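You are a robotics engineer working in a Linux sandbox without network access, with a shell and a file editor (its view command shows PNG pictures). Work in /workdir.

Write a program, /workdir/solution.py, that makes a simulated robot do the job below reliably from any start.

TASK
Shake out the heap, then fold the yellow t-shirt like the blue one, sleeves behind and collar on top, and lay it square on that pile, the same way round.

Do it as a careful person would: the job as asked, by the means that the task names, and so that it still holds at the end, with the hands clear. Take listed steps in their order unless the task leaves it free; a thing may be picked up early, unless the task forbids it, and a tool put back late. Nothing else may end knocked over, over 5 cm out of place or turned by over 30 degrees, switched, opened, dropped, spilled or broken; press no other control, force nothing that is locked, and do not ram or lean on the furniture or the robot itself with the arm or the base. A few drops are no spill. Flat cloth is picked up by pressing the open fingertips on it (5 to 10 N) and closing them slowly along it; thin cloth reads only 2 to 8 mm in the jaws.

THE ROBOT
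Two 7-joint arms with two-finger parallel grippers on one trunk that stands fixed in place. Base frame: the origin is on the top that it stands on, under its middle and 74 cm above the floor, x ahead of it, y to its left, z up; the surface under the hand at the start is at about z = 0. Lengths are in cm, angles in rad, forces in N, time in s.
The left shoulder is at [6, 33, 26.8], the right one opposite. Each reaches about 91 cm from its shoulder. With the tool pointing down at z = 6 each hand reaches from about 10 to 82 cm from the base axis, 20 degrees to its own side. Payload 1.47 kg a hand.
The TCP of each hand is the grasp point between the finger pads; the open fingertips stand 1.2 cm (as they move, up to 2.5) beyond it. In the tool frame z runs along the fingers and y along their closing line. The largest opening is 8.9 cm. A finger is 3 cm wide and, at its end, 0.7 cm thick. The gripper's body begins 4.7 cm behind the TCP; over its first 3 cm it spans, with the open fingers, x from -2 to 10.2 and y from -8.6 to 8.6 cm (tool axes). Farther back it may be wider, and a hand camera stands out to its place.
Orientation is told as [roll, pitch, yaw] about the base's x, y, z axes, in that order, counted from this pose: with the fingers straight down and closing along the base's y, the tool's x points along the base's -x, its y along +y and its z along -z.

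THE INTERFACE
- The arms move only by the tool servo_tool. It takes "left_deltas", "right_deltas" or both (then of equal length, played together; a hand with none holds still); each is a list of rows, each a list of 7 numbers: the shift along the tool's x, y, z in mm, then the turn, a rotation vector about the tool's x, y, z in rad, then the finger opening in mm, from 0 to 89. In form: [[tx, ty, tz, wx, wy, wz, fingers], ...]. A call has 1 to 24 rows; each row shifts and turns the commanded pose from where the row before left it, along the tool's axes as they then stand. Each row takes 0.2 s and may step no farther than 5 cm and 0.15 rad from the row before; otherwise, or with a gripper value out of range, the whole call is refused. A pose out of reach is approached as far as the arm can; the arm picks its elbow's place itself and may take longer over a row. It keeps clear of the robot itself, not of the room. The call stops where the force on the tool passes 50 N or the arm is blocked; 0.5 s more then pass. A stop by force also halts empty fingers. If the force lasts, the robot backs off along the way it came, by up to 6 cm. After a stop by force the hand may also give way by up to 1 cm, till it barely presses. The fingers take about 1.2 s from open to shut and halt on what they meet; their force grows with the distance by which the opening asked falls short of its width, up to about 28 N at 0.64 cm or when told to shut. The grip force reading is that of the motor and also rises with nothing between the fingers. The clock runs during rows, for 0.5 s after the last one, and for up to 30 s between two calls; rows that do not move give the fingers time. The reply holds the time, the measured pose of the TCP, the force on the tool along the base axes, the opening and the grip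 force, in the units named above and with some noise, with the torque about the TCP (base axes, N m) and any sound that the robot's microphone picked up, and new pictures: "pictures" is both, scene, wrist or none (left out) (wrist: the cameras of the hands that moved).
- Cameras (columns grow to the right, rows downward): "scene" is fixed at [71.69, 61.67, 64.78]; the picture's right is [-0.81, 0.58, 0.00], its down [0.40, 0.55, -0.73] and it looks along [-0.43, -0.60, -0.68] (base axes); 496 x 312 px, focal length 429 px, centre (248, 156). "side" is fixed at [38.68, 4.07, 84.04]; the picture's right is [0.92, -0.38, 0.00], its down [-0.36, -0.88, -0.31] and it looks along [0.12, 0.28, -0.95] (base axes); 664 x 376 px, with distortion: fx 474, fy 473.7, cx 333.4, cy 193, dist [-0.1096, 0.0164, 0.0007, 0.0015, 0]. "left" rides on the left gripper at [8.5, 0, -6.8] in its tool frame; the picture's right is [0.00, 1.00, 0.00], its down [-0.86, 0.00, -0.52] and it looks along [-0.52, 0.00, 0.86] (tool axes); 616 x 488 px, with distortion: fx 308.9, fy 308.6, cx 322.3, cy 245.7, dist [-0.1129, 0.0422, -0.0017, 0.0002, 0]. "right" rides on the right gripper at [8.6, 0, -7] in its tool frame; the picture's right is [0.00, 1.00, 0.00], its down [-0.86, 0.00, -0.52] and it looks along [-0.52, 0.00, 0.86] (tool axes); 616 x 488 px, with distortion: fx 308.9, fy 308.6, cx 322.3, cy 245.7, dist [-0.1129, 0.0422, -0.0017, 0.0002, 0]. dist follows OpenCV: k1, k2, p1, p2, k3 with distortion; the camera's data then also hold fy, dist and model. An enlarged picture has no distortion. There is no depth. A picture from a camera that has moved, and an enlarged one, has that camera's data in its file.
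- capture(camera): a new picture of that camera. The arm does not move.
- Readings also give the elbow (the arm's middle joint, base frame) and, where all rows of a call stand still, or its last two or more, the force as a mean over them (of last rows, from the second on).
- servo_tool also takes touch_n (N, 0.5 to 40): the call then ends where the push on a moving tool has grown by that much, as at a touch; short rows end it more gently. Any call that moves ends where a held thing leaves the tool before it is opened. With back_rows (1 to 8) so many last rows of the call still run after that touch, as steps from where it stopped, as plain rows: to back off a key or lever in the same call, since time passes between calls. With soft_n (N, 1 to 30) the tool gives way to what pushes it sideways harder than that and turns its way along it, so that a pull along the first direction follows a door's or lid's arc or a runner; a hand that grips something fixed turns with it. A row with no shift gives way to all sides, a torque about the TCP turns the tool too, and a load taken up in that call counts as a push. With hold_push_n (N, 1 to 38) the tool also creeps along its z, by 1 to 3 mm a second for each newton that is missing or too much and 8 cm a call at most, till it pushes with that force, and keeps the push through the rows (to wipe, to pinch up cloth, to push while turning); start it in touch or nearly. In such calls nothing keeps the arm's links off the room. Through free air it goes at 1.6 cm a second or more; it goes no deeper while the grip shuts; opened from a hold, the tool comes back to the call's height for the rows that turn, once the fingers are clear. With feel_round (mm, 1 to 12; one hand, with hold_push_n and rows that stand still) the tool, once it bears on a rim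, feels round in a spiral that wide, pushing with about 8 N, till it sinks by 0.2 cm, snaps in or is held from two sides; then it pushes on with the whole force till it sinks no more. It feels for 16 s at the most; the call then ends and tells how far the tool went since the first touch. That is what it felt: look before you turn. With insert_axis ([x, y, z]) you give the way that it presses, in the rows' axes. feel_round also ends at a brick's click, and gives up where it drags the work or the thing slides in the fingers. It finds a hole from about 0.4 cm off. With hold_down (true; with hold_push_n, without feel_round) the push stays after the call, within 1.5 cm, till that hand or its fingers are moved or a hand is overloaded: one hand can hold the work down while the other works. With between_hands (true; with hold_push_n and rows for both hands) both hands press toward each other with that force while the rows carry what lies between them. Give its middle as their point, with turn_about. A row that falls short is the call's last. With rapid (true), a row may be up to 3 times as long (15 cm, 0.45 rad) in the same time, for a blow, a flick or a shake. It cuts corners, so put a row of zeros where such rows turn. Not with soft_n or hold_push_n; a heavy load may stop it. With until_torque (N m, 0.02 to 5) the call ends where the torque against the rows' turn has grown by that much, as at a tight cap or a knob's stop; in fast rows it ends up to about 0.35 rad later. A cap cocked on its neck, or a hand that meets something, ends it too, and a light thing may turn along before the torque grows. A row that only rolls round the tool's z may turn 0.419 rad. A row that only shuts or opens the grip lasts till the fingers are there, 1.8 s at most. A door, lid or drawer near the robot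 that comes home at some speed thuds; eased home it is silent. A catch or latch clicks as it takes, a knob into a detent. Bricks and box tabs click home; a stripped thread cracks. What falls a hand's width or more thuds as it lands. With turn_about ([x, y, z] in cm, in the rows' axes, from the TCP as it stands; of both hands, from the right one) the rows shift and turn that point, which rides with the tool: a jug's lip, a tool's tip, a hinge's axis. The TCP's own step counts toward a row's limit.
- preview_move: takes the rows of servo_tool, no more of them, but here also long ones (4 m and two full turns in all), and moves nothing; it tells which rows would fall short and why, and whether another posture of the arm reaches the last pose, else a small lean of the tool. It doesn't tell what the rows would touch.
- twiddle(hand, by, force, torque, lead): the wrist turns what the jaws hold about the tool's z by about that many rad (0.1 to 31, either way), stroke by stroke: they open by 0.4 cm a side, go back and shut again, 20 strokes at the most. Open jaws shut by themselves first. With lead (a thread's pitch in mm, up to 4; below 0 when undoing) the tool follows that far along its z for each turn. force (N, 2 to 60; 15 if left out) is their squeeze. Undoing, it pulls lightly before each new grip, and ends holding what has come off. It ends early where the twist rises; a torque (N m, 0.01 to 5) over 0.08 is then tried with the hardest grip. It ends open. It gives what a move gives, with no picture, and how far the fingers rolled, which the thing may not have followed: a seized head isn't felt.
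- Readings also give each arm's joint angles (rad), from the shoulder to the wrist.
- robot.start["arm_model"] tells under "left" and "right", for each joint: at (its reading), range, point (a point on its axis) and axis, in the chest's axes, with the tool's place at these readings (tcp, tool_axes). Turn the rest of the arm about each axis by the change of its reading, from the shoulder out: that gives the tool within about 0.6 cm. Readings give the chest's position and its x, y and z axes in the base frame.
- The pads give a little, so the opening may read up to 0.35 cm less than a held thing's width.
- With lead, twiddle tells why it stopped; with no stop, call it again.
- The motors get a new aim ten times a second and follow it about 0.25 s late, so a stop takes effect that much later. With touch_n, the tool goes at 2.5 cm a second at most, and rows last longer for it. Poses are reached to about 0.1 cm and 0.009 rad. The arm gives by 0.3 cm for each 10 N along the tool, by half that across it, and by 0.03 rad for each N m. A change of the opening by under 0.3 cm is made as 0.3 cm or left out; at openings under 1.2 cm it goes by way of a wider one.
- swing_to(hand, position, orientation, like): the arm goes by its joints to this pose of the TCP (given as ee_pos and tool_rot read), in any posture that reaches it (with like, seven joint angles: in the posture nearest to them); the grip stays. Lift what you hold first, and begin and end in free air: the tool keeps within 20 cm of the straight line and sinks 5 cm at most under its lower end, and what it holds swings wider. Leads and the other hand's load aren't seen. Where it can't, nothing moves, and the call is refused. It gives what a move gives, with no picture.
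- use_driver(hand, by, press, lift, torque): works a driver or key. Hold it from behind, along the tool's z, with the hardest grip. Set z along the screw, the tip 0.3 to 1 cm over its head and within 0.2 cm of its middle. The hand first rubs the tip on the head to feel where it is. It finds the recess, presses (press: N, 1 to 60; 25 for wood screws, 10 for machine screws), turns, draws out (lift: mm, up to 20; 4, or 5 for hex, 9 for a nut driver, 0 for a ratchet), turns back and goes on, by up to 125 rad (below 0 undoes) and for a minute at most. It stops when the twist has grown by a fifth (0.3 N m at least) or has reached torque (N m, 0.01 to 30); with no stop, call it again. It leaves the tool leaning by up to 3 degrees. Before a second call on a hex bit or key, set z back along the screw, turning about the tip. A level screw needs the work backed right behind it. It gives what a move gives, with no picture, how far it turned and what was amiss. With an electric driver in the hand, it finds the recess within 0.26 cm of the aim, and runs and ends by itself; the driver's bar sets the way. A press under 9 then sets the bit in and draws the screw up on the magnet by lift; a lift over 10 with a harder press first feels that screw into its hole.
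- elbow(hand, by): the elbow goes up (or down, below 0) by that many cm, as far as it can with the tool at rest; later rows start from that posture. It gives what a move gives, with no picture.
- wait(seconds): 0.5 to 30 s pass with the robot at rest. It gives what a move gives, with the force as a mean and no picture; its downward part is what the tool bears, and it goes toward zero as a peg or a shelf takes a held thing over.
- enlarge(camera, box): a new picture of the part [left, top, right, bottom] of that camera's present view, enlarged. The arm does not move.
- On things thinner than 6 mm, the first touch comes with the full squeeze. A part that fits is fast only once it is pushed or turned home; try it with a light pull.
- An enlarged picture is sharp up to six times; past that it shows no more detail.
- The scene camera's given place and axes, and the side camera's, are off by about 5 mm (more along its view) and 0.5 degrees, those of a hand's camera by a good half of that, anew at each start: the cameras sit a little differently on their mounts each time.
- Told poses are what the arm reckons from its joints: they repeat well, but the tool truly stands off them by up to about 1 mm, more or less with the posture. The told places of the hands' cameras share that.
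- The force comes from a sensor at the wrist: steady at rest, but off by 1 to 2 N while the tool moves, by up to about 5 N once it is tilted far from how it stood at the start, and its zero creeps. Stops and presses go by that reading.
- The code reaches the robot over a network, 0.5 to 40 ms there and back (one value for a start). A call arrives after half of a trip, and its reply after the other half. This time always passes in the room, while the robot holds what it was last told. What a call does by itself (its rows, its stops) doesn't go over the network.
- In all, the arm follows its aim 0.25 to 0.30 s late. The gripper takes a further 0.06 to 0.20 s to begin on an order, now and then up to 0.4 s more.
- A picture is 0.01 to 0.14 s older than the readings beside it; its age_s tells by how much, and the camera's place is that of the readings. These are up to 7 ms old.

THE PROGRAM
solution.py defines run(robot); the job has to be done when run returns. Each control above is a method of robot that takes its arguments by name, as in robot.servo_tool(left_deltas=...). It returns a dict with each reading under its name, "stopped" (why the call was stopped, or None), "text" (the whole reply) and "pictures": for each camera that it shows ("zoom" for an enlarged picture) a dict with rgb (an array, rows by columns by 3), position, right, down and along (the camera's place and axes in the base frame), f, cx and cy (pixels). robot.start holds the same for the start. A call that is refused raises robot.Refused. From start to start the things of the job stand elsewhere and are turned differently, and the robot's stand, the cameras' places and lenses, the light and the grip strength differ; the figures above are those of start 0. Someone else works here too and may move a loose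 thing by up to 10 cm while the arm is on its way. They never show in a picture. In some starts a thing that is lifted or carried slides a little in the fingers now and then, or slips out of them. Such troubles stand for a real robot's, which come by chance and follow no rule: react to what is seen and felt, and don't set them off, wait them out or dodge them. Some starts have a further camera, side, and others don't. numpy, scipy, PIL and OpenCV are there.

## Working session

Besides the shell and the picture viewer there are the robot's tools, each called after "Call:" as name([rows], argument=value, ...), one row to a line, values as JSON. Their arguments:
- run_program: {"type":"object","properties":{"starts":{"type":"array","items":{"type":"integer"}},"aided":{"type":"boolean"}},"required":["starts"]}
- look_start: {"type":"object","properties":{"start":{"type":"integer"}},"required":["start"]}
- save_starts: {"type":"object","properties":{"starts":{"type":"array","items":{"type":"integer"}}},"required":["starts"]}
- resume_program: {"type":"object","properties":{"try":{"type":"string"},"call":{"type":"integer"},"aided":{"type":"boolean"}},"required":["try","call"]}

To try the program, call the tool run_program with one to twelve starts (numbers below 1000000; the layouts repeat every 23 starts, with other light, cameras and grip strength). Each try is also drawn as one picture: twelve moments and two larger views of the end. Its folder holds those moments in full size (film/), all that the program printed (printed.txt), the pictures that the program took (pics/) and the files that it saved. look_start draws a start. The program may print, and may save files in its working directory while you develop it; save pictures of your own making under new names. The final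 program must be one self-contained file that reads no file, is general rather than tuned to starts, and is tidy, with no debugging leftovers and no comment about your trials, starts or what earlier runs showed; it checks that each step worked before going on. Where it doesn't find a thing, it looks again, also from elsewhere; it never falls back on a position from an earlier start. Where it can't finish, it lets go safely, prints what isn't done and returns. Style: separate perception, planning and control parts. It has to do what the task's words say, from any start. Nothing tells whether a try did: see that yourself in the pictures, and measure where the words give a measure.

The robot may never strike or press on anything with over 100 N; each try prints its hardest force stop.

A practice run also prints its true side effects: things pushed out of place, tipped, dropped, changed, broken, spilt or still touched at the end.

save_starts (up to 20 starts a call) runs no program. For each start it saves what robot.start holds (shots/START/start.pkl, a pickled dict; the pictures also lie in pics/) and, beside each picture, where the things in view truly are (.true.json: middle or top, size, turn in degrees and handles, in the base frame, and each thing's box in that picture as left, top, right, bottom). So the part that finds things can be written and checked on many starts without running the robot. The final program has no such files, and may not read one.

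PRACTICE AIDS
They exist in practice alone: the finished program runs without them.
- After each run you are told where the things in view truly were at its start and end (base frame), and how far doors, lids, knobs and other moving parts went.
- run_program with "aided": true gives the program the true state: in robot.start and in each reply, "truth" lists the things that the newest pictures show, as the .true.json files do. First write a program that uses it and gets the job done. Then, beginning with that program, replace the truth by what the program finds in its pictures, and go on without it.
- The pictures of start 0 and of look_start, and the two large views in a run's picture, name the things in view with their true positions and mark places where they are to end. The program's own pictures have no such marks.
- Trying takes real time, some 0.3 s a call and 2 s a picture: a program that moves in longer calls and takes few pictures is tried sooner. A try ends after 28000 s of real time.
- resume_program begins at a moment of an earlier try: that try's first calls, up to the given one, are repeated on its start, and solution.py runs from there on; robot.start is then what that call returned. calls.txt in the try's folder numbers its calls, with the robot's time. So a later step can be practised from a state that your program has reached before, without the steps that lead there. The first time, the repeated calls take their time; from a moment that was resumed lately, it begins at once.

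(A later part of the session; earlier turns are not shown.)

```bash
cd /workdir && cat src/20_planning.py
```

```text
# ----------------------------------------------------------------------------- planning

OPEN, SHUT = 89.0, 0.0
CAMERA_ON_TOOL, CAMERA_TILT = np.array([8.55, 0.0, -6.9]), 0.543
WRIST_BEHIND_TCP, WRIST_OFFSET = 26.9, 7.6
SHELF_DEPTH, SHELF_UNDERSIDE, HEADROOM = 22.0, 60.0, 82.0

# The hand as balls in the tool frame: fingers, knuckles, camera, body and wrist.
HAND_BALLS = np.array([(0, 0, 0, 3.5), (0, 6.5, -6.5, 2.8), (0, -6.5, -6.5, 2.8), (8.2, 0, -7.5, 2.8),
                       (0, 0, -13, 6.5), (0, 0, -20, 6.0), (0, 0, -27, 6.5)])

LEANS = np.array([(x, y) for x in np.arange(-20, 21) for y in np.arange(-20, 21) if x * x + y * y <= 400]) * 0.05


def lean_turns(leans):
    """The turns that make fingers lean by these level vectors, whose length is the angle."""
    return Rotation.from_rotvec(np.cross(-UP, np.c_[leans, np.zeros(len(leans))])).as_matrix()


LEAN_TURNS = lean_turns(LEANS)


@dataclass
class Pose:
    """Place, axes and finger opening of a tool; None keeps what was before."""
    p: np.ndarray = None
    axes: np.ndarray = None
    grip: float = None
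    strain: float = 0.0

    @property
    def lean(self):
        return unit(self.axes[:2, 2]) * math.acos(np.clip(-self.axes[2, 2], -1, 1))

    def after(self, before):
        return Pose(before.p if self.p is None else np.asarray(self.p, float),
                    before.axes if self.axes is None else self.axes,
                    before.grip if self.grip is None else self.grip)


def upright(facing):
    """Axes of a tool that points straight down, its camera standing out towards a heading."""
    return tool_axes(-UP, at(towards(facing), 0.0))


def rows_unit(vectors):
    return vectors / np.maximum(np.linalg.norm(vectors, axis=-1, keepdims=True), 1e-9)


def viewing_pose(eye, target):
    """Tool pose that puts the hand's camera at the eye, aimed at the target."""
    axes = tool_axes(np.subtract(target, eye), np.array([1.0, 0.0, 0.0])) @ turn((0, 1, 0), CAMERA_TILT)
    return Pose(np.asarray(eye, float) - axes @ CAMERA_ON_TOOL, axes, OPEN)


def wrist_spin(shoulder, tcp, axes):
    """How far the wrist is turned from the middle of its range, and where the middle has the camera."""
    fingers = axes[..., 2]
    outward = rows_unit((tcp - WRIST_BEHIND_TCP * fingers - shoulder) * (1, 1, 0)) + 0.15 * UP
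    neutral = rows_unit(outward - fingers * np.sum(outward * fingers, axis=-1, keepdims=True))
    camera = axes[..., 0]
    return np.arctan2(np.sum(camera * np.cross(fingers, neutral), axis=-1), np.sum(camera * neutral, axis=-1)), neutral


class Room:
    """Chooses tool poses that the arms reach and that keep clear of the wall and of the shelf above its foot."""

    def __init__(self, shoulders, wall):
        self.shoulders, self.wall = shoulders, wall

    def strain(self, hand, tcp, axes):
        """By how many cm each of these poses asks too much of the arm or of the room, and of the wrist."""
        spin, neutral = wrist_spin(self.shoulders[hand], tcp, axes)
        reach = np.linalg.norm(tcp - WRIST_BEHIND_TCP * axes[:, :, 2] - WRIST_OFFSET * neutral - self.shoulders[hand], axis=1)
        balls = tcp[:, None] + np.einsum("nij,kj->nki", axes, HAND_BALLS[:, :3])
        front, top = balls[..., 0] + HAND_BALLS[:, 3], balls[..., 2] + HAND_BALLS[:, 3]
        shelf = np.minimum(front - (self.wall - SHELF_DEPTH), top - SHELF_UNDERSIDE)
        excess = [reach - 62.5, 18.5 - reach, front.max(axis=1) - (self.wall - 1.0), shelf.max(axis=1),
                  top.max(axis=1) - HEADROOM]
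        return np.maximum(excess, 0).sum(axis=0), 10 * np.maximum(np.abs(spin) - 2.7, 0)

    def pose(self, hand, tip, facing, lean=(0.0, 0.0), grip=SHUT, level=False):
        """The pose that has the fingertips at a point, with the fingers leaning as near to a wish as can be.

        The point's height is that of the fingertips' lowest corner; level keeps both fingertips equally high.
        """
        leans = np.outer(np.arange(-12, 13) * 0.05, towards(facing)) if level else LEANS
        axes = (lean_turns(leans) if level else LEAN_TURNS) @ upright(facing)
        drop = 1.5 * np.abs(axes[:, 2, 0]) + (grip / 20 + 0.6) * np.abs(axes[:, 2, 1])
        tcp = np.asarray(tip, float) + np.outer(drop, UP) - axes[:, :, 2] * fingertip_reach(grip)
        strain, twist = self.strain(hand, tcp, axes)
        best = np.argmin(strain + np.sum((leans - lean) ** 2, axis=1))
        return Pose(tcp[best], axes[best], grip, float(strain[best] + twist[best]))


@dataclass
class Grasp:
    """A pinch over an edge of the cloth: one finger stands on it, depth inside the edge, the other beside it.

    The jaws read the least width or more if they have taken all the layers that are meant.
    """
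    edge: np.ndarray
    inward: np.ndarray
    depth: float = 2.3
    gap: float = 2.0
    floor: float = 0.0
    thickness: float = 0.3
    least: float = 0.15
    lean: tuple = (0.0, 0.0)
    facing: float = None

    @property
    def spot(self):
        return self.edge + self.inward * self.depth

    @property
    def opening(self):
        return min(OPEN, 10 * (self.depth + self.gap))

    def pose(self, room, hand):
        height = self.floor + self.thickness
        shut = room.pose(hand, at(self.spot, height), self.facing, self.lean, level=True)
        middle = self.spot - self.inward * self.opening / 20
        pose = room.pose(hand, at(middle, height), self.facing, shut.lean, self.opening, level=True)
        return replace(pose, strain=max(pose.strain, shut.strain))


def edge_grasp(shape, xy, outward, **details):
    return Grasp(shape.edge_on(xy, outward), -outward, **details)


def tip_grasp(shape, tip):
    return Grasp(tip, shape.inward(tip), depth=2.8, thickness=0.4)


def aim(room, hand, grasp, later=(), avoid=None):
    """Settles which way the camera faces in a grasp; returns the strain of the better way.

    later lists the points, with the turn, that the hand goes to next; avoid is where the other hand stands.
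    """
    def judged(facing):
        pose = replace(grasp, facing=facing).pose(room, hand)
        strain = pose.strain + sum(room.pose(hand, point, facing + by).strain for point, by in later)
        crowding = 0.0 if avoid is None else max(0.0, 18.0 - np.linalg.norm(grasp.spot + 8.5 * towards(facing) - avoid))
        spin = abs(wrist_spin(room.shoulders[hand], pose.p, pose.axes)[0])
        return strain + crowding + 3 * (1 + pose.axes[2, 2]) + 0.1 * spin, strain, facing

    _, strain, grasp.facing = min(judged(heading(grasp.inward) + by) for by in (-math.pi / 2, math.pi / 2))
    return strain


def aim_freely(room, hand, grasp, later=(), avoid=None):
    """Like aim, but the fingers may also close at a slant to the way into the cloth."""
    options = [replace(grasp, inward=towards(heading(grasp.inward) + by)) for by in (0, -0.3, 0.3, -0.6, 0.6)]
    strains = [aim(room, hand, option, later, avoid) for option in options]
    best = int(np.argmin(np.array(strains) + (0, 0.1, 0.1, 0.3, 0.3)))
    return options[best], strains[best]


def farthest_tips(shape):
    """The two pointed places of an outline that lie farthest apart, the left one first."""
    points, bluntness = shape.outline[::2], shape.filled_angle()[::2]
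    worth = np.linalg.norm(points[:, None] - points, axis=2) - 1.5 * (bluntness[:, None] + bluntness)
    return sorted(points[list(np.unravel_index(np.argmax(worth), worth.shape))], key=lambda p: -p[1])


def tip_towards(shape, distances):
    """The pointed place of an outline for which a distance is largest."""
    return shape.outline[np.argmax(distances - 1.0 * shape.filled_angle())]


def squaring_turn(left, right):
    """The turn that sets two hands side by side."""
    return wrap(math.pi / 2 - heading(left - right))


def laying_path(hang, run):
    """Points (way made, height) along which a hanging cloth is drawn down flat over a run."""
    return [(min(1.5, run - hang + 1), hang), (0.45 * hang, 0.6 * hang), (0.82 * hang, 0.26 * hang),
            (run - 0.06 * hang, 0.08 * hang), (run, 0.0)]


def folding_path(start, end, landing, count=8):
    """Points of an arch along which the fingertips carry an edge over a fold."""
    angles = np.arange(1, count + 1) * math.pi / count
    rise = 0.36 * np.linalg.norm(end - start) + 0.5
    return [at(start + (end - start) * (1 - math.cos(a)) / 2, rise * math.sin(a) + 0.4 + (landing - 0.4) * a / math.pi)
            for a in angles]


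def flaws_of(shape, packet, pile, allowance):
    """What keeps a folded shirt from being neat and like the pile's, with a share of what may be allowed."""
    roundness = max(np.linalg.norm(shape.outline - corner, axis=1).min() for corner in packet.corners())
    measures = {"it differs in size": max(abs(packet.length - pile.length), abs(packet.width - pile.width)) / 2.5,
                "something sticks out": packet.overhang(shape.outline) / 1.5,
                "it is not square": roundness / 3.2,
                "its collar is not in the middle": abs(collar_offset(shape, packet)) / 3.0,
                "its front is not on top": 20.0 / max(shape.printed, 1.0)}
    return [flaw for flaw, measure in measures.items() if measure > allowance]


def misplacement(packet, pile):
    """By how much the edges of a folded shirt lie off those of the pile at the worst corner."""
    return float(np.abs(pile.local(packet.corners()) - pile.local(pile.corners())).max())
```

```bash
cd /workdir && cat src/40_control.py src/50_skills.py
```

```text
# ----------------------------------------------------------------------------- control

FINGERS_DOWN = np.diag([-1.0, 1.0, -1.0])
ROWS_PER_CALL, ROW_TURN = 24, 0.135


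class Arm:
    """Kinematics of one arm."""

    def __init__(self, model, chest):
        self.readings = np.array(model["at"])
        self.limits = np.array(model["range"])
        self.points = np.array(model["point"]) + chest
        self.joint_axes = np.array([unit(a) for a in model["axis"]])
        self.tcp = np.array(model["tcp"]) + chest
        self.tool = np.array(model["tool_axes"]).T
        self.shoulder = self.points[0]

    def forward(self, angles):
        axes, shift, points, joint_axes = np.eye(3), np.zeros(3), [], []
        for point, axis, change in zip(self.points, self.joint_axes, angles - self.readings):
            points.append(axes @ point + shift)
            joint_axes.append(axes @ axis)
            step = turn(axis, change)
            shift = shift + axes @ (point - step @ point)
            axes = axes @ step
        return axes @ self.tcp + shift, axes @ self.tool, np.array(points), np.array(joint_axes)

    def posture(self, p, axes):
        """Joint angles for a pose with the elbow up, and the distance by which they miss it."""
        sense = self.joint_axes[0][2]
        angles = np.array([sense * heading(p - self.shoulder), -0.2, 0, 1.9, 0, 1.2, sense * self.spin(p, axes)])
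        for _ in range(40):
            tcp, tool, points, joint_axes = self.forward(angles)
            error = np.r_[(p - tcp) / 30, Rotation.from_matrix(axes @ tool.T).as_rotvec()]
            if np.linalg.norm(error) < 1e-3:
                break
            jacobian = np.vstack([np.cross(joint_axes, tcp - points).T / 30, joint_axes.T])
            inverse = jacobian.T @ np.linalg.inv(jacobian @ jacobian.T + 1e-3 * np.eye(6))
            step = inverse @ error - (np.eye(7) - inverse @ jacobian)[:, 2] * 0.3 * angles[2]
            angles = np.clip(angles + step * min(1, 0.4 / np.abs(step).max()), *self.limits.T)
        return angles, 30 * np.linalg.norm(error)

    def spin(self, p, axes):
        return float(wrist_spin(self.shoulder, p, axes)[0])

    def sweep(self, start, end):
        """The turn between two poses as a tilt and a roll that stays within the wrist's range."""
        tilt = turn_between(start.axes[:, 2], end.axes[:, 2])
        tilted = cv2.Rodrigues(tilt)[0] @ start.axes
        roll = math.atan2(end.axes[:, 0] @ tilted[:, 1], end.axes[:, 0] @ tilted[:, 0])
        spins = [self.spin(start.p + (end.p - start.p) * k, self.axes_at(start, tilt, roll, k))
                 for k in np.linspace(0, 1, 7)]
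        return tilt, roll + spins[-1] - np.unwrap(spins)[-1]

    @staticmethod
    def axes_at(start, tilt, roll, share):
        return cv2.Rodrigues(tilt * share)[0] @ start.axes @ turn(UP, roll * share)


class Hands:
    """Moves both tools along poses in the base frame and keeps the newest readings."""

    def __init__(self, robot):
        self.robot = robot
        self.reading = robot.start
        chest = np.array(robot.start["chest position"])
        self.arm = {h: Arm(robot.start["arm_model"][h], chest) for h in HANDS}
        self.grip = {h: OPEN for h in HANDS}

    def call(self, control, **arguments):
        try:
            reply = getattr(self.robot, control)(**arguments)
        except self.robot.Refused as refusal:
            raise Trouble(f"{control} was refused: {refusal}") from refusal
        if "left_ee_pos" in reply:
            self.reading = reply
        return reply

    def pose(self, hand):
        angles = self.reading[hand + "_tool_rot"]
        axes = Rotation.from_euler("xyz", angles).as_matrix() @ FINGERS_DOWN
        return Pose(np.array(self.reading[hand + "_ee_pos"], float), axes, self.grip[hand])

    def width(self, hand):
        return self.reading[hand + "_width"]

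    def force(self, hand):
        return np.array(self.reading[hand + "_contact_force"], float)

    def picture(self, camera):
        return self.call("capture", camera=camera)["pictures"][camera]

    def wait(self, seconds):
        self.call("wait", seconds=seconds)

    def tip(self, hand):
        pose = self.pose(hand)
        return pose.p + pose.axes[:, 2] * fingertip_reach(pose.grip)

    def holds(self, hand):
        return self.grip[hand] == SHUT and self.width(hand) > 0.03

    def play(self, paths, **options):
        """Runs one row for each pose of the paths; tells whether a touch that was asked for ended it."""
        done, shortfalls = 0, 0
        while done < len(next(iter(paths.values()))):
            parts = {h: path[done:done + ROWS_PER_CALL] for h, path in paths.items()}
            rows = {h + "_deltas": self.rows(h, part, 149.0 if options.get("rapid") else 49.9) for h, part in parts.items()}
            stopped = self.call("servo_tool", **rows, **options)["stopped"]
            for h, part in parts.items():
                self.grip[h] = part[-1].grip if not stopped or part[0].grip == part[-1].grip else self.opening(h)
            if stopped and "touch_n" in options and not any(word in stopped for word in ("limit", "blocked", "left the")):
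                return True
            if stopped:
                raise Trouble(stopped)
            misses = np.max([[np.linalg.norm(self.pose(h).p - pose.p) for pose in part] for h, part in parts.items()], axis=0)
            if misses[-1] < 1.5 or "hold_push_n" in options:
                done += len(misses)
                continue
            shortfalls += 1
            if shortfalls > 2:
                raise Trouble("an arm cannot follow its path")
            done += min(int(np.argmin(misses)) + 1, len(misses) - 1)
        return False

    def opening(self, hand):
        return min(OPEN, 10 * self.width(hand)) if self.width(hand) > 1.5 else SHUT

    def rows(self, hand, path, longest):
        before, rows = self.pose(hand), []
        for pose in path:
            shift = before.axes.T @ (pose.p - before.p) * 10
            rotation = Rotation.from_matrix(before.axes.T @ pose.axes).as_rotvec()
            rotation *= min(1.0, 0.149 / max(np.linalg.norm(rotation), 1e-9))
            shift *= min(1.0, longest / max(np.linalg.norm(shift), 1e-9))
            rows.append([float(v) for v in (*shift, *rotation, pose.grip)])
            before = Pose(before.p + before.axes @ shift / 10, before.axes @ cv2.Rodrigues(rotation)[0])
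        return rows

    def paths(self, legs, step):
        """Poses along straight legs; each leg maps hands to goals and may name its own step."""
        hands = [h for h in HANDS if any(h in leg for leg in legs)]
        now = {h: self.pose(h) for h in hands}
        paths = {h: [] for h in hands}
        for leg in legs:
            goals = {h: leg.get(h, Pose()).after(now[h]) for h in hands}
            sweeps = {h: self.arm[h].sweep(now[h], goals[h]) for h in hands}
            count = max(max(np.linalg.norm(goals[h].p - now[h].p) / leg.get("step", step),
                            math.hypot(np.linalg.norm(sweeps[h][0]), sweeps[h][1]) / ROW_TURN) for h in hands)
            count = max(1, math.ceil(count))
            for h in hands:
                paths[h] += [Pose(now[h].p + (goals[h].p - now[h].p) * k / count,
                                  Arm.axes_at(now[h], *sweeps[h], k / count), goals[h].grip)
                             for k in range(1, count + 1)]
            now = goals
        return paths

    def move(self, *legs, step=4.2, **options):
        return self.play(self.paths(legs, step), **options)

    def raise_elbow(self, hand):
        """Keeps the elbow over the line from shoulder to wrist, out of the other arm's way."""
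        if abs(self.reading[hand + "_joint angles"][2]) > 0.4:
            self.call("elbow", hand=hand, by=30.0)

    def swing(self, hand, pose):
        """Goes to a pose by the joints, into the posture with the elbow up."""
        angles, _ = self.arm[hand].posture(pose.p, pose.axes)
        rpy = Rotation.from_matrix(pose.axes @ FINGERS_DOWN).as_euler("xyz")
        self.call("swing_to", hand=hand, position=[float(v) for v in pose.p],
                  orientation=[float(v) for v in rpy], like=[float(v) for v in angles])


class Skills:
    """Looking, pinching, shaking and laying, with one hand or with both."""

    def __init__(self, robot):
        self.hands = Hands(robot)
        self.room = Room({h: self.hands.arm[h].shoulder for h in HANDS}, wall=68.0)
        self.facing = {h: 0.0 for h in HANDS}

    def poses(self, tips, lean=None, grip=SHUT, slack=2.5):
        """A leg that brings the fingertips of some hands to points."""
        leg = {h: self.room.pose(h, tip, self.facing[h], (lean or {}).get(h, (0.0, 0.0)), grip) for h, tip in tips.items()}
        if max(pose.strain for pose in leg.values()) > slack:
            raise Trouble("a place is out of reach")
        return leg

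    def rest(self, hand):
        return self.room.pose(hand, (31, side_of(hand) * 38, 27), 0.0, grip=OPEN)

    def clearing(self, hands):
        """Legs that take empty hands up from the cloth and out to their own sides."""
        low = [h for h in hands if self.hands.tip(h)[2] < 16]
        up = {h: Pose(at(self.hands.pose(h).p, max(11.0, self.hands.pose(h).p[2]))) for h in low}
        aside = {h: self.room.pose(h, (35, side_of(h) * 20, 20), 0.0, grip=OPEN) for h in low}
        return [up, aside] if low else []

    def view(self, hand, eye, target, height):
        """A map of the table from a hand's camera, the other hand out of the way unless it holds something."""
        free = [h for h in HANDS if not self.hands.holds(h)]
        leg = {h: viewing_pose(eye, at(target, 0.0)) if h == hand else self.rest(h) for h in free}
        self.hands.move(*self.clearing(free), leg)
        for h in free:
            self.hands.raise_elbow(h)
            if h != hand and abs(self.hands.reading[h + "_joint angles"][2]) > 1.2:
                self.hands.swing(h, leg[h])
        return TopView(self.hands.picture(hand), height, self.hands.pose(hand))

    def pinch(self, grasps):
        """Takes the cloth over its edges: the inner fingers press and stay, the outer ones close on them."""
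        hands = self.hands
        for hand, grasp in grasps.items():
            self.facing[hand] = grasp.facing
        down = {h: grasp.pose(self.room, h) for h, grasp in grasps.items()}
        if max(pose.strain for pose in down.values()) > 1.0:
            raise Trouble("the cloth is out of reach")

        def above(by):
            return {h: replace(pose, p=pose.p + UP * by) for h, pose in down.items()}

        idle = [h for h in HANDS if h not in grasps and not hands.holds(h)]
        near = {h: self.room.pose(h, (min(pose.p[0], 44), pose.p[1] + side_of(h) * 7, 21), grasps[h].facing, grip=pose.grip)
                for h, pose in down.items() if np.linalg.norm(hands.pose(h).p - pose.p) > 20}
        hands.move(*([{**near, **{h: self.rest(h) for h in idle}}] if near else []),
                   above(8.0), {**above(1.2), "step": 3.0}, {**above(0.0), "step": 0.6})
        if len(grasps) == 1:
            for hand, grasp in grasps.items():
                if grasp.floor > 0:
                    hands.move(above(-grasp.floor), step=0.4, touch_n=4.0)
        here = {h: hands.pose(h) for h in grasps}
        hands.play({h: [Pose(here[h].p + at(grasp.inward, 0) * grasp.opening / 20 * shut, here[h].axes,
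                             grasp.opening * (1 - shut)) for shut in (0, 0, 0.25, 0.5, 0.75, 1, 1)]
                    for h, grasp in grasps.items()}, hold_push_n=7.0)
        weak = [h for h in grasps if hands.reading[h + "_grasp_force"] < 14]
        if weak:
            hands.play({h: [replace(hands.pose(h), grip=grip) for grip in (3.2, SHUT, SHUT)] for h in weak})
        if any(hands.width(h) < grasp.least for h, grasp in grasps.items()):
            self.release({h: -grasp.inward for h, grasp in grasps.items()})
            raise Missed("the fingers did not take the cloth")

    def check_hold(self, holding):
        if not all(self.hands.holds(h) for h in holding):
            raise Trouble("a hand holds no cloth")

    def shake(self, holding, offsets):
        here = {h: self.hands.pose(h) for h in holding}
        self.hands.play({h: [replace(pose, p=pose.p + offset) for offset in np.array(offsets, float)]
                         for h, pose in here.items()}, rapid=True)
        self.check_hold(holding)

    def stretch(self, longest):
        """Draws the hands apart till the cloth between them is taut; returns its span."""
        left, right = (self.hands.tip(h) for h in HANDS)
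        more = longest - np.linalg.norm(left - right)
        if more > 1:
            self.hands.move({h: Pose(self.hands.pose(h).p + unit(left - right) * side_of(h) * more / 2) for h in HANDS},
                            step=0.5, touch_n=2.5)
        self.check_hold(HANDS)
        return np.linalg.norm(self.hands.tip("left") - self.hands.tip("right"))

    def release(self, outwards, way=3.5, rise=1.0):
        """Opens and strokes outwards just over the cloth, which lays down the edge that was held."""
        hands = self.hands
        tips, lean = {h: hands.tip(h) for h in outwards}, {h: hands.pose(h).lean for h in outwards}

        def leg(ahead, height, grip):
            return self.poses({h: tip + at(outwards[h] * ahead, height - 1.5 * abs(hands.pose(h).axes[2, 0]))
                               for h, tip in tips.items()}, lean, grip, slack=np.inf)

        hands.play({h: [replace(hands.pose(h), grip=10 * hands.width(h) + 12)] for h in outwards})
        hands.move({**leg(0.5, 0.6 * rise, 26.0), "step": 1.2}, {**leg(way, rise, 26.0), "step": 1.2}, leg(way, rise + 6, 34.0))
```

```bash
cd /workdir && cat src/60_job.py
```

```text
class Job(Skills):
    """The steps of the task; each looks first, acts on what it saw and leaves both hands empty."""

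    def __init__(self, robot):
        super().__init__(robot)
        self.pile = self.pile_top = self.centre = self.ends = None
        self.shaken = False

    # ---- finding things

    def survey(self):
        """Finds the wall and the pile, and from them the free part of the table."""
        hands = self.hands
        hands.move({h: Pose((min(p[0], 36.0), side_of(h) * max(side_of(h) * p[1], 22.0), 30.0))
                    for h in HANDS for p in [hands.pose(h).p]})
        hands.swing("right", viewing_pose((36, -30, 44), (33, -38, 0)))
        hands.swing("left", viewing_pose((42, 22, 42), (50, 22, 0)))
        wall = find_wall(TopView(hands.picture("left"), 0.0, hands.pose("left")))
        self.room.wall = wall or self.room.wall
        self.find_pile()
        self.centre = np.array([min(self.room.wall, 72.0) - 34.5, np.clip(self.pile.centre[1] + 43.0, 0.0, 8.0)])

    def find_pile(self):
        """Measures the top shirt of the pile from two places."""
        for y in (-38, -52, -16, 16, 40):
            first = find_pile(self.view(self.looker(y), (36, y + 8, 44), (33, y), 3.0))
            if first is None:
                continue
            x, y = first.centre
            hand = self.looker(y)
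            second = find_pile(self.view(hand, (x + 4, y, 38), (x - 1, y), 3.0))
            if second is None or second.cut_off:
                continue
            baseline = np.linalg.norm(np.subtract(first.view.picture["position"], second.view.picture["position"])[:2])
            if first.cut_off or baseline < 12:
                first = find_pile(self.view(hand, (x + 8, y - side_of(hand) * 16, 40), (x, y), 3.0))
            if first is None:
                continue
            self.pile_top = float(np.clip(height_between(first, second), 1.0, 12.0)) + 0.9
            self.pile = folded_box(find_pile(TopView(second.view.picture, self.pile_top - 0.5, second.view.gripper)))
            return
        raise Trouble("the blue shirt was not found")

    @staticmethod
    def looker(y):
        return "right" if y < -15 else "left"

    def look(self, near=None, eye=54.0, height=0.5):
        """The whole outline of the yellow shirt; where it is not in full view, from other places too."""
        places = [self.centre if near is None else near] + [self.centre + (x, y) for x in (14, -5) for y in (24, -24)]
        for x, y in places:
            for _ in range(3):
                ahead = min(x + 3, 42.0 if eye > 40 else 56.0)
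                shape = find_shirt(self.view(self.looker(y), (ahead, y, eye), (x - 0.2 * eye, y), height))
                if shape is None:
                    break
                if not shape.cut_off:
                    return shape
                x, y = (shape.outline.min(axis=0) + shape.outline.max(axis=0)) / 2
            eye = 54.0
        raise Trouble("the yellow shirt was not found")

    # ---- shaking out

    @property
    def shirt_length(self):
        return 2 * self.pile.length + 1.0

    @property
    def shirt_width(self):
        return 0.75 * self.shirt_length

    ROUNDS = 12

    def flatten(self):
        """Shakes the shirt out till it lies flat on its face, collar towards the robot."""
        near, fresh, by_hem = self.centre + (16, 22), True, 0
        for _ in range(self.ROUNDS):
            shape = self.look(near, *((38.0, 1.0) if near is not None else ()))
            body = find_body(shape, self.shirt_width)
            size = self.shirt_length * self.shirt_width
            hem_free = body is not None and body.misfit < 3.0 and shape.area > 0.62 * size
            flat = hem_free and body.length > 0.93 * self.shirt_length and shape.area > 0.85 * size
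            ends, self.ends, near = self.ends, None, None
            try:
                if self.touches_pile(shape):
                    fresh, by_hem = False, 0
                    self.fetch(shape)
                    continue
                if flat and self.shaken and shape.printed < 15 and body.rise[0] < -0.95:
                    if by_hem > 2 or min(reach_of_sleeve(shape, body, side)[0] for side in (1, -1)) > 1.5:
                        return shape, body
                if flat and shape.printed >= 15 and body.rise[0] < -0.7:
                    self.turn_round(shape, body)
                elif flat or hem_free and by_hem < 2:
                    self.spread_by_hem(shape, body)
                    by_hem += 1
                elif ends is not None:
                    by_hem = 0
                    self.spread_by_apex(shape, ends)
                elif fresh:
                    near = self.spread_by_tips(shape, farthest_tips(shape))
                    fresh = near is not None
                else:
                    by_hem = 0
                    tip = tip_towards(shape, np.linalg.norm(shape.outline - shape.centre, axis=1))
                    self.spread_by_tail(tip_grasp(shape, tip))
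            except Trouble:
                self.let_go()
        raise Trouble("the shirt does not lie flat")

    def pair(self, left, right):
        """Settles two grasps that are to be lifted side by side; returns them and their strain."""
        by, y = squaring_turn(left.spot, right.spot), self.centre[1]
        chosen = {h: aim_freely(self.room, h, grasp, [((x, y + side_of(h) * 18, z), by) for x, z in ((15, 35), (55, 1))], rival.spot)
                  for h, grasp, rival in (("left", left, right), ("right", right, left))}
        return {h: grasp for h, (grasp, _) in chosen.items()}, max(strain for _, strain in chosen.values())

    def spread_by_tips(self, shape, tips):
        """Spreads the shirt between two tips, or, if they are out of reach, draws it in and tells where to."""
        grasps, strain = self.pair(*(tip_grasp(shape, tip) for tip in tips))
        if strain > 0.5:
            return self.draw_in(shape, tips)
        self.pinch(grasps)
        self.spread(0.8 * self.shirt_length, 1.25 * self.shirt_length)
        return None

    def draw_in(self, shape, tips):
        """Drags the shirt by its leading tip to where both hands reach it."""
        way = self.centre + (8, 6) - shape.centre
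        for tip in sorted(tips, key=lambda p: -p @ way):
            hand = "left" if tip[1] > self.centre[1] - 5 else "right"
            grasp, strain = aim_freely(self.room, hand, tip_grasp(shape, tip), [(at(tip + way, 1), 0.0)])
            if strain <= 0.5:
                break
        self.pinch({hand: grasp})
        self.hands.move(self.poses({hand: at(grasp.spot + 0.1 * way, 3.0)}), self.poses({hand: at(grasp.spot + way, 3.0)}),
                        self.poses({hand: at(grasp.spot + 1.05 * way, 0.6)}), step=2.5)
        self.release({hand: -grasp.inward})
        return shape.centre + way

    def spread_by_apex(self, shape, ends):
        """Goes on from a shirt that was spread between two ends and does not show its hem."""
        depths = np.abs((shape.outline - ends[0]) @ left_of(unit(ends[1] - ends[0])))
        apex = tip_towards(shape, depths)
        if depths.max() > 0.55 * self.shirt_length and np.linalg.norm(ends[1] - ends[0]) > 0.95 * self.shirt_length:
            far = tip_towards(shape, np.linalg.norm(shape.outline - apex, axis=1))
            self.spread_by_tips(shape, sorted((apex, far), key=lambda p: -p[1]))
        else:
            self.spread_by_tail(tip_grasp(shape, apex))

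    def touches_pile(self, shape):
        return np.count_nonzero((np.abs(self.pile.local(shape.points)) < (self.pile.length / 2, self.pile.width / 2)).all(axis=1)) > 100

    def fetch(self, shape):
        """Takes the shirt off the pile by the tip that lies nearest to the middle of the table."""
        tip = tip_towards(shape, -np.linalg.norm(shape.outline - self.centre - (10, 0), axis=1))
        shape = find_shirt(self.view(self.looker(tip[1]), at(tip, 42), tip - (6, 0), self.pile_top))
        if shape is None:
            raise Missed("the shirt is no longer at the pile")
        grasp = tip_grasp(shape, tip_towards(shape, -np.linalg.norm(shape.outline - tip, axis=1)))
        self.spread_by_tail(replace(grasp, floor=self.pile_top if self.pile.overhang(grasp.spot) < 3.0 else 0.0))

    def spread_by_tail(self, grasp):
        """Dangles the shirt from one tip and spreads it between that and the end that hangs lowest."""
        options = [(*aim_freely(self.room, h, grasp, [(at(self.centre + (0, side_of(h) * 24), 1), 0.0)]), h) for h in HANDS]
        grasp, _, hand = min(options, key=lambda o: o[1] - 0.01 * side_of(o[2]) * (grasp.edge[1] - self.centre[1]))
        self.pinch({hand: grasp})
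        self.trail(hand)
        helper, held = other(hand), self.hands.tip(hand)[:2]
        x, y = self.centre + (0, side_of(helper) * 12)
        shape = find_shirt(self.view(helper, (x + 3, y, 42), (x - 3, y), 0.8))
        if shape is None:
            raise Trouble("the shirt's end was not found")
        tail = tip_towards(shape, np.linalg.norm(shape.outline - held, axis=1))
        self.pinch({helper: aim_freely(self.room, helper, tip_grasp(shape, tail))[0]})
        self.spread(0.8 * self.shirt_length, 1.25 * self.shirt_length)

    def trail(self, hand):
        """Shakes the shirt from one hand and draws it out across the table."""
        side, (x, y), hang = side_of(hand), self.centre, 1.25 * self.shirt_length
        start, lean = self.hands.tip(hand), {hand: (0.35, -side * 0.75)}
        up = self.poses({hand: at(start + 0.1 * (at(self.centre, 0) - start), max(start[2], 14.0))})
        self.facing[hand] = -side * 1.0
        self.hands.move({**up, other(hand): self.rest(other(hand))}, self.poses({hand: (x, y + side * 4, 34)}),
                        self.poses({hand: (x, y - side * 10, hang + 1)}, lean))
        self.shake([hand], [(0, 0, 5), (0, 0, 5), (0, 0, -5), (0, 0, -5)] * 3 + [(0, 0, 0)] * 2)
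        self.facing[hand] = -side * math.pi / 2
        self.hands.move(self.poses({hand: (x, y - side * 22, hang - 4)}, lean), self.poses({hand: (x + 2, y + side * 4, 18)}),
                        self.poses({hand: (x + 3, y + side * 24, 2)}))
        self.check_hold([hand])

    def hem_grasps(self, shape, body, swapped=False):
        grasps = [edge_grasp(shape, body.point(5.0, side * (body.width / 2 - 2.3)), -body.rise) for side in (1, -1)]
        grasps.sort(key=lambda grasp: grasp.edge[0] if swapped else -grasp.edge[1])
        return dict(zip(HANDS, grasps))

    def spread_by_hem(self, shape, body, swapped=False):
        grasps = self.hem_grasps(shape, body, swapped)
        by = squaring_turn(grasps["left"].spot, grasps["right"].spot)
        for hand, grasp in grasps.items():
            later = [((x, self.centre[1] + side_of(hand) * 14, z), by) for x, z in ((12, 42), (56, 1))]
            aim(self.room, hand, grasp, later, grasps[other(hand)].spot)
        self.pinch(grasps)
        self.spread(self.shirt_length - 2.0, body.width - 2.0)

    def turn_round(self, shape, body):
        """Drags the hem a quarter turn round, and spreads the shirt with the hands on the other corners."""
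        grasps = self.hem_grasps(shape, body)
        span = np.linalg.norm(grasps["left"].spot - grasps["right"].spot) - 1.0
        first, pivot = heading(-body.rise), self.centre + (1, 10)

        def tips(angle, radius, z):
            outward = towards(angle)
            return {h: at(pivot + outward * radius + left_of(outward) * side_of(h) * span / 2, z) for h in HANDS}

        for hand, grasp in grasps.items():
            aim(self.room, hand, grasp, [(tips(-math.pi / 2, 20, 1)[hand], -math.pi / 2 - first)], grasps[other(hand)].spot)
        self.pinch(grasps)
        legs = [self.poses({h: at(grasp.spot, 5.0) for h, grasp in grasps.items()})]
        for angle, radius, z in ((-0.5, 15, 8), (-1.0, 12, 8), (-math.pi / 2, 10, 6), (-math.pi / 2, 20, 0.6)):
            self.facing = {h: grasp.facing + angle - first for h, grasp in grasps.items()}
            legs.append(self.poses(tips(angle, radius, z)))
        self.hands.move(*legs)
        self.release({h: towards(-math.pi / 2) for h in HANDS})
        turned = Body(pivot + (0, -22), towards(math.pi / 2), body.width, body.length, 0.0)
        self.spread_by_hem(self.look(), turned, swapped=True)

    def spread(self, hang, widest):
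        """Lifts what both hands hold, shakes it out between them and draws it flat on to the table."""
        hands, (x, y) = self.hands, self.centre
        tips = {h: hands.tip(h) for h in HANDS}
        middle = (tips["left"] + tips["right"]) / 2
        span = np.linalg.norm((tips["left"] - tips["right"])[:2]) - 0.6

        def both(ahead, z):
            return self.poses({h: (ahead, y + side_of(h) * span / 2, z) for h in HANDS})

        up = self.poses({h: at(0.98 * tip + 0.02 * middle + 0.1 * (at(self.centre, 0) - middle), 10.0) for h, tip in tips.items()})
        by = squaring_turn(tips["left"], tips["right"])
        self.facing = {h: facing + by for h, facing in self.facing.items()}
        hands.move(up, both(0.3 * middle[0] + 0.7 * x, 20.0), both(x - 7, hang + 2))
        for _ in range(2):
            span = self.stretch(widest) - 0.5
            self.shake(HANDS, [(5, 0, 3), (5, 0, 3), (-5, 0, -2), (-5, 0, -2)] * 2 + [(0, 0, 0)] * 2)
            if span > 0.8 * widest:
                break
        self.shaken = True
        end = x + self.shirt_length / 2 - 2.0
        start = max(12.0, end - hang - 8.0)
        hands.move(both(start, hang + 2), *(both(start + way, z + 0.7) for way, z in laying_path(hang, end - start)))
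        self.check_hold(HANDS)
        self.ends = [hands.tip(h)[:2] for h in HANDS]
        self.release({h: towards(0.0) for h in HANDS}, 4.5, 0.2)

    def set_down(self, holding):
        """Brings cloth that hangs from the hands to the middle of the table, and lowers it."""
        hands = self.hands
        middle = np.mean([hands.tip(h) for h in holding], axis=0)
        if middle[2] > 12 and len(holding) == 1:
            hands.move(*self.clearing([other(holding[0])]), {other(holding[0]): self.rest(other(holding[0]))})
            self.trail(holding[0])
        elif middle[2] > 12:
            hands.move(*({h: Pose(hands.pose(h).p + at(self.centre + (ahead, 0), z) - middle) for h in holding}
                         for ahead, z in ((0, middle[2]), (12, 5.0))))

    def let_go(self):
        """Sets down whatever the hands still hold, opens them and lifts them off the cloth."""
        hands = self.hands
        holding = [h for h in HANDS if hands.holds(h)]
        with suppress(Trouble):
            hands.play({h: [replace(hands.pose(h), grip=SHUT if h in holding else 40.0)] for h in HANDS})
            if holding:
                self.set_down(holding)
        with suppress(Trouble):
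            hands.play({h: [replace(hands.pose(h), grip=40.0)] * 2 for h in HANDS})
            hands.move({h: Pose(at(hands.pose(h).p, max(18.0, hands.pose(h).p[2]))) for h in HANDS})

    # ---- folding

    def insist(self, step, *arguments):
        """Repeats a step whose pinch missed, each time a little deeper into the cloth."""
        for deeper in (0.0, 0.7):
            try:
                return step(*arguments, deeper)
            except Missed:
                continue
        return step(*arguments, 1.4)

    def flat_body(self, shape, body):
        """Finds the body again in a new outline, its axis through the middle of the neck."""
        for _ in range(2):
            found, skew = body_along(shape, body.rise, body.width)
            if found is None or found.misfit > 8:
                raise Trouble("the shirt no longer lies flat")
            body = replace(found, rise=unit(found.rise + left_of(found.rise) * np.clip(skew, -0.1, 0.1)))
        return replace(body, rise=unit(neck_of(shape, body) - body.hem))

    def sleeve_grasp(self, shape, body, side, deeper):
        reach, up = reach_of_sleeve(shape, body, side)
        up = np.clip(up, 0.6 * body.length, 0.76 * body.length)
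        return edge_grasp(shape, body.point(up), left_of(body.rise) * side, depth=np.clip(reach - 0.5, 1.8, 2.4) + deeper)

    def draw_sleeves_out(self, shape, body, deeper):
        """Pulls both sleeves apart, which takes the pleats out of the shoulders."""
        if deeper:
            shape = self.look()
        sides = {"left": -1, "right": 1}
        grasps = {h: self.sleeve_grasp(shape, body, side, deeper) for h, side in sides.items()}
        for hand, grasp in grasps.items():
            aim(self.room, hand, grasp)
        self.pinch(grasps)
        self.hands.move(self.poses({h: at(grasp.spot, 0.7) for h, grasp in grasps.items()}))
        self.hands.move(self.poses({h: at(body.point(0.73 * body.length, side * self.PULL * self.shirt_length), 0.7)
                                    for h, side in sides.items()}), step=0.5, touch_n=2.0)
        self.check_hold(HANDS)
        self.release({h: left_of(body.rise) * side for h, side in sides.items()}, 3.5, 0.4)

    def fold_over(self, grasps, ends, landings):
        """Pinches edges of the cloth and lays them over to the far side of a fold."""
        self.pinch(grasps)
        paths = {h: folding_path(grasp.spot, ends[h], landings[h]) for h, grasp in grasps.items()}
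        lean = {h: grasp.lean for h, grasp in grasps.items()}
        self.hands.move(*(self.poses(dict(zip(paths, points)), lean) for points in zip(*paths.values())), step=3.0)
        self.check_hold(grasps)
        self.release({h: unit(ends[h] - grasp.spot) for h, grasp in grasps.items()})

    def fold_side(self, body, side, deeper):
        """Folds one side of the body, with its sleeve, on to the back; returns the body as it lay before."""
        shape = self.look()
        if side > 0:
            body = self.flat_body(shape, body)
        else:
            rest = self.flat_body(shape, replace(body, width=(body.width + self.pile.width) / 2))
            hem = rest.point(0.0, side * (rest.width - body.width) / 2)
            body = replace(body, hem=hem, rise=unit(neck_of(shape, replace(body, hem=hem)) - hem))
        outward, line = left_of(body.rise) * side, self.pile.width / 2 - 0.15 + 0.2 * side
        near = "left" if outward[1] > 0 else "right"
        grasps = {near: self.sleeve_grasp(shape, body, side, deeper),
                  other(near): edge_grasp(shape, body.point(2.6), outward, depth=2.0 + deeper)}
        ends = {h: grasp.spot - 2 * outward * (side * body.local(grasp.spot)[1] - line) for h, grasp in grasps.items()}
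        for hand, grasp in grasps.items():
            aim(self.room, hand, grasp, [(at(ends[hand], 1), 0.0)], grasps[other(hand)].spot)
        self.fold_over(grasps, ends, {near: 1.5 if side > 0 else 2.1, other(near): 1.5})
        return body

    @staticmethod
    def corner_lines(shape, box, along):
        """For each hand, a point just inside its side of a folded shirt whose axis points away from the robot."""
        lengthwise, across = box.local(shape.points).T
        band = across[np.abs(lengthwise - along) < 1.0]
        if not len(band):
            raise Trouble("the shirt has lost its shape")
        middle, half = (band.max() + band.min()) / 2, max(np.ptp(band) / 2 - 2.1, 6.4)
        return {h: box.point(along, middle + side_of(h) * half) for h in HANDS}

    def fold_in_half(self, rise, deeper):
        """Lays the shoulders over on to the hem."""
        shape = self.look(height=1.0)
        strip = fit_box(shape, -rise)
        grasps, ends = {}, {}
        for hand, point in self.corner_lines(shape, strip, 4.5 - strip.length / 2).items():
            grasp = edge_grasp(shape, point, -strip.axis, depth=2.8 + deeper, thickness=0.5)
            slant = heading(strip.axis) - side_of(hand) * 0.2
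            grasps[hand] = replace(grasp, inward=towards(slant), facing=slant + side_of(hand) * math.pi / 2,
                                   lean=-left_of(strip.axis) * side_of(hand) * 0.1)
            along, across = strip.local(grasps[hand].spot)
            ends[hand] = strip.point(strip.length / 2 - grasp.depth, across)
        self.fold_over(grasps, ends, dict.fromkeys(HANDS, 2.3))
        return strip

    PULL = 0.6

    def fold(self, shape, body):
        """Folds a flat shirt; returns the middle of its hem."""
        body = self.flat_body(shape, body)
        if self.PULL:
            self.insist(self.draw_sleeves_out, shape, body)
        for side in (1, -1):
            body = self.insist(self.fold_side, body, side)
        strip = self.insist(self.fold_in_half, body.rise)
        return strip.point(strip.length / 2)

    # ---- stacking

    def look_at_packet(self, near, axis, floor):
        shape = self.look(near, 36.0 + floor / 2, floor + 2.0)
        return shape, fit_box(shape, axis)

    def corner_grasps(self, shape, packet, hem, floor, deeper):
        """Grasps at the two corners by the collar that take the hem underneath too."""
        facing, grasps = heading(packet.axis) - side_of(self.reaching) * math.pi / 2, {}
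        for hand, point in self.corner_lines(shape, packet, packet.length / 2 - 4.5).items():
            edge = shape.edge_on(point, packet.axis)
            depth = self.DEPTH + deeper + np.clip((edge - hem) @ packet.axis, 0.0, 2.0)
            grasps[hand] = Grasp(edge, -packet.axis, depth, gap=1.8, floor=floor, thickness=0.9, least=0.42, facing=facing,
                                 lean=towards(facing) * (0.3 if hand == self.reaching else -0.05))
        return grasps

    @property
    def reaching(self):
        """The hand that has to reach across to the pile."""
        return "left" if self.pile.centre[1] < 0 else "right"

    DEPTH, WAY, RISE = 4.0, 4.5, 1.2

    def carry(self, packet, grasps):
        """Lifts a folded shirt by two corners and draws it flat on to the pile.

        Over the pile both hands lean away from the table's edge, and at first also away from the robot.
        """
        pile, floor = self.pile, grasps["left"].floor
        spots = {h: packet.local(grasp.spot) for h, grasp in grasps.items()}
        hang = np.mean([spot[0] for spot in spots.values()]) + packet.length / 2
        clear = self.pile_top + hang + 4.0

        def over(box, back, z, tilt=0.0):
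            self.facing = dict.fromkeys(HANDS, heading(box.axis) - side_of(self.reaching) * math.pi / 2)
            lean = {h: towards(self.facing[h]) * (0.5 if h == self.reaching else 0.3) - box.axis * tilt if floor or box is pile
                    else grasps[h].lean for h in HANDS}
            return self.poses({h: at(box.point(along - back, across), z) for h, (along, across) in spots.items()}, lean)

        legs = [over(packet, 0.08 * hang, floor + 0.3 * hang), over(packet, 0.6 * hang, floor + hang, 0.3),
                over(packet, 0.7 * hang, clear, 0.3), over(pile, (0.7 if floor else 0.3) * hang, clear, 0.3), over(pile, hang, clear, 0.55)]
        laying = [over(pile, hang - way, self.pile_top + 1.3 + z, 0.55 * z / hang) for way, z in laying_path(hang, hang)]
        self.pinch(grasps)
        self.facing = dict.fromkeys(HANDS, heading(pile.axis) - side_of(self.reaching) * math.pi / 2)
        self.hands.move(*legs, step=3.0)
        self.check_hold(HANDS)
        self.hands.move(*laying, step=2.0)
        self.check_hold(HANDS)
        self.release(dict.fromkeys(HANDS, pile.axis), self.WAY, self.RISE)

    def lay_on_pile(self, hem, floor, deeper):
        """Moves the folded shirt whose hem lies at a point on to the pile; returns where the hem is then."""
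        axis = self.pile.axis if floor else towards(0.0)
        shape, packet = self.look_at_packet(hem - axis * self.pile.length / 2, axis, floor)
        grasps = self.corner_grasps(shape, packet, hem, floor, deeper)
        if floor:
            grasps = {h: replace(grasp, lean=towards(grasp.facing) * (0.55 if h == self.reaching else 0.35)) for h, grasp in grasps.items()}
        self.carry(packet, grasps)
        return self.pile.point(*packet.local(hem))
```

```bash
cd /workdir && cat dev/e9.py dev/dbg.py dev/dbg2.py dev/brief.py
```

```text
def final(J, tag, near=None, floor=None):
    floor = J.pile_top if floor is None else floor
    shape, packet = J.look_at_packet(J.pile.centre if near is None else near, J.pile.axis, floor)
    t = J.hands.truth or {}
    log("final", tag, J.pile.local(packet.centre), wrap(heading(packet.axis) - heading(J.pile.axis)), packet.length, packet.width, "oh", packet.overhang(shape.outline), "mis", misplacement(packet, J.pile), "collar", collar_offset(shape, packet), flaws_of(shape, packet, J.pile, 0.85), t.get("centre"), t.get("top_z"))
    return packet

def run(robot):
    J = Job(robot)
    V = START % 12
    J.PULL = (0.6, 0.545, 0.0)[V % 3]
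    J.WAY, J.RISE = ((4.5, 1.2), (5.5, 0.7))[V // 6]
    J.ROUNDS = 5
    try:
        J.survey()
        log("pile", J.pile.centre, J.pile.axis, J.pile.length, J.pile.width, J.pile_top, "wall", J.room.wall, J.centre)
        flat = J.flatten()
        if V in (3, 7):
            J.turn_round(*flat)
            flat = J.flatten()
        hem = J.fold(*flat)
        J.find_pile()
        log("pile", J.pile.centre, J.pile.axis, J.pile.length, J.pile.width, J.pile_top)
        hem = J.insist(J.lay_on_pile, hem, 0.0)
        packet = final(J, "laid")
        if V % 4 == 0:
            J.facing["right"] = heading(packet.axis)
            for along in (-8, -2.5, 3, 8):
                for across in (-3.8, 3.8):
                    p = packet.point(along, across)
                    J.hands.move(J.poses({"right": at(p, J.pile_top + 6)}, grip=55.0), J.poses({"right": at(p, J.pile_top + 1.2)}, grip=55.0), step=3.0)
                    J.hands.move(J.poses({"right": at(p, J.pile_top + 6)}, grip=55.0))
            final(J, "patted")
        if V % 4 == 1:
            J.insist(J.lay_on_pile, hem, J.pile_top)
            final(J, "relaid")
        if V % 4 == 2:
            J.ROUNDS = 4
            J.flatten()
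    except Trouble as e:
        log("TROUBLE", e)

# ---- development only
import re as _re, time as _time, pickle as _pickle, os as _os, traceback as _tb
_T0 = _time.time()
_LOG = open("log.txt", "a", buffering=1)
def log(*a):
    print(*[np.round(x, 2).tolist() if isinstance(x, (np.ndarray, float)) else x for x in a], file=_LOG)
_call = Hands.call
Hands.n = 0
Hands.truth = None
def _logged(s, control, **a):
    try:
        rep = _call(s, control, **a)
    except Exception as e:
        log("REFUSED", control, e); raise
    s.n += 1
    if rep.get("truth"):
        for t in rep["truth"]:
            if t["name"].startswith("yellow"): s.truth = t
    l = s.reading
    f = lambda v, n=1: ",".join("%.*f" % (n, x) for x in v)
    if control in ("capture", "enlarge"):
        t = s.truth
        log("#%d pic %s" % (s.n, a.get("camera")), *([t["own_corners"], t["neck"], t["lies_open"]] if t else []))
    else:
        opts = {k: v for k, v in a.items() if not k.endswith("deltas") and k not in ("like", "orientation", "position")}
        n = len(a.get("left_deltas") or a.get("right_deltas") or [])
        hs = [h for h in HANDS if h + "_deltas" in a or a.get("hand") == h or control == "wait"]
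        log("#%d %s %d %s t=%.1f w=%.0f" % (s.n, control[:5], n, opts or "", l["t"], _time.time() - _T0), " | ".join("%s p %s F %s w %.2f g %.0f q %s" % (h[0], f(l[h + "_ee_pos"]), f(l[h + "_contact_force"]), l[h + "_width"], l[h + "_grasp_force"], f(l[h + "_joint angles"])) for h in hs), ("STOP " + rep["stopped"][:110]) if rep.get("stopped") else "")
        for line in rep["text"].splitlines():
            if "joints allow" not in line and "mean force" not in line and not line.startswith("stopped in") and not _re.match(r"(t|chest \w+|stopped|(left|right)_(ee_pos|tool_rot|contact_force|torque|width|grasp_force|joint angles|elbow)):", line): log("     !", line[:300])
    return rep
Hands.call = _logged
START = int(_os.getcwd().split("start")[-1].split("_")[0]) if "start" in _os.getcwd() else -1
_views = [0]
def dump(tag, view, shape=None, marks=(), lines=(), truth=None):
    im = np.clip(view.rgb, 0, 255).astype(np.uint8)[..., ::-1].copy()
    im[~view.seen] //= 3
    if shape is not None:
        cv2.polylines(im, [to_cells(shape.outline).round().astype(np.int32)], True, (255, 0, 255), 1)
    for l in lines: cv2.polylines(im, [to_cells(np.array(l)[:, :2]).round().astype(np.int32)], True, (255, 255, 0), 1)
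    for m in marks: cv2.circle(im, tuple(int(v) for v in to_cells(np.array(m[:2]))), 5, (0, 0, 255), 2)
    if truth:
        for k, m in zip("HHSSN", truth["own_corners"] + [truth["neck"]]):
            cv2.putText(im, k, tuple(int(v) for v in to_cells(np.array(m[:2])) + (-5, 5)), 0, 0.5, (255, 0, 0), 2)
    _views[0] += 1
    cv2.imwrite("v%02d_%s.png" % (_views[0], tag), im)
    _pickle.dump((dict(view.picture), view.gripper and (view.gripper.p, view.gripper.axes, view.gripper.grip), truth), open("v%02d_%s.pkl" % (_views[0], tag), "wb"))
def resumed(robot):
    if "arm_model" not in robot.start:
        robot.start["arm_model"] = _pickle.load(open("/workdir/shots/%d/start.pkl" % (START % 23), "rb"))["arm_model"]
    H = Hands(robot)
    for h in HANDS: H.grip[h] = min(89.0, H.width(h) * 10) if H.width(h) > 1.6 else 0.0
    for t in robot.start.get("truth") or []:
        if t["name"].startswith("yellow"): H.truth = t
    return H
def _wrap(name):
    f = getattr(Job, name)
    def g(s, *a, **k):
        log("==", name, *[x for x in a if isinstance(x, (int, float, str))])
        try: r = f(s, *a, **k)
        except Trouble as e:
            log("== trouble in", name, e); raise
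        return r
    setattr(Job, name, g)
for _n in [n for n in vars(Job) if n.startswith(("spread", "draw", "fold_side", "fold_in", "find", "fetch", "trail", "turn", "let_go", "set_down", "lay", "carry", "stack", "unfold", "pat", "smooth"))]: _wrap(_n)
_look = Job.look
def _looked(s, *a, **k):
    shape = _look(s, *a, **k)
    b = find_body(shape, s.shirt_width)
    log("== look", _views[0] + 1, "top", (s.hands.truth or {}).get("top_z"), "area", shape.area, "print", shape.printed, *(("w", b.width, "l", b.length, "m", b.misfit, "rise", b.rise, "hem", b.hem) if b else ()))
    dump("look", shape.view, shape, truth=s.hands.truth)
    return shape
Job.look = _looked
_pinch = Skills.pinch
def _pinched(s, grasps):
    for h, g in grasps.items(): log("== pinch", h, g.edge, g.inward, "facing", float(g.facing))
    return _pinch(s, grasps)
Skills.pinch = _pinched
"""python3 dev/brief.py RUN [starts] : short story of each try"""
import sys,glob,re
run=sys.argv[1]; ds=sorted(glob.glob(f'/workdir/runs/{run}_start*'),key=lambda d:int(re.findall(r'start(\d+)',d)[0]))
if len(sys.argv)>2: ds=[d for d in ds if re.findall(r'start(\d+)',d)[0] in sys.argv[2].split(',')]
for d in ds:
    out=[]
    for l in open(d+'/log.txt'):
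        l=l.rstrip()
        if l.startswith('== look'): out.append('v'+l.split()[2])
        elif l.startswith('== pinch') or l.startswith('== spread ') or l.startswith('== carry') or l.startswith('== find_pile') or l.startswith('== trail'): pass
        elif l.startswith('== trouble'):
            t='!'+l.split(' ',4)[4][:70]
            if not out or out[-1]!=t: out.append(t)
        elif l.startswith('== '): out.append(l[3:].replace('spread_by_','').replace(' 0.0','').replace('draw_sleeves_out','sleeves').replace('fold_','').replace('lay_on_pile','lay'))
        elif l.startswith(('final','TROUBLE','REFUSED','check')): out.append('\n    '+l[:230]+'\n   ')
        elif 'hold_push' in l and out and out[-1].startswith(('lay','in_half')): out.append('w'+'/'.join(re.findall(r' w (\S+) g',l)))
        elif 'would meet' in l: out.append('MEET')
    print(d.split('start')[1]+':',' '.join(out))
```

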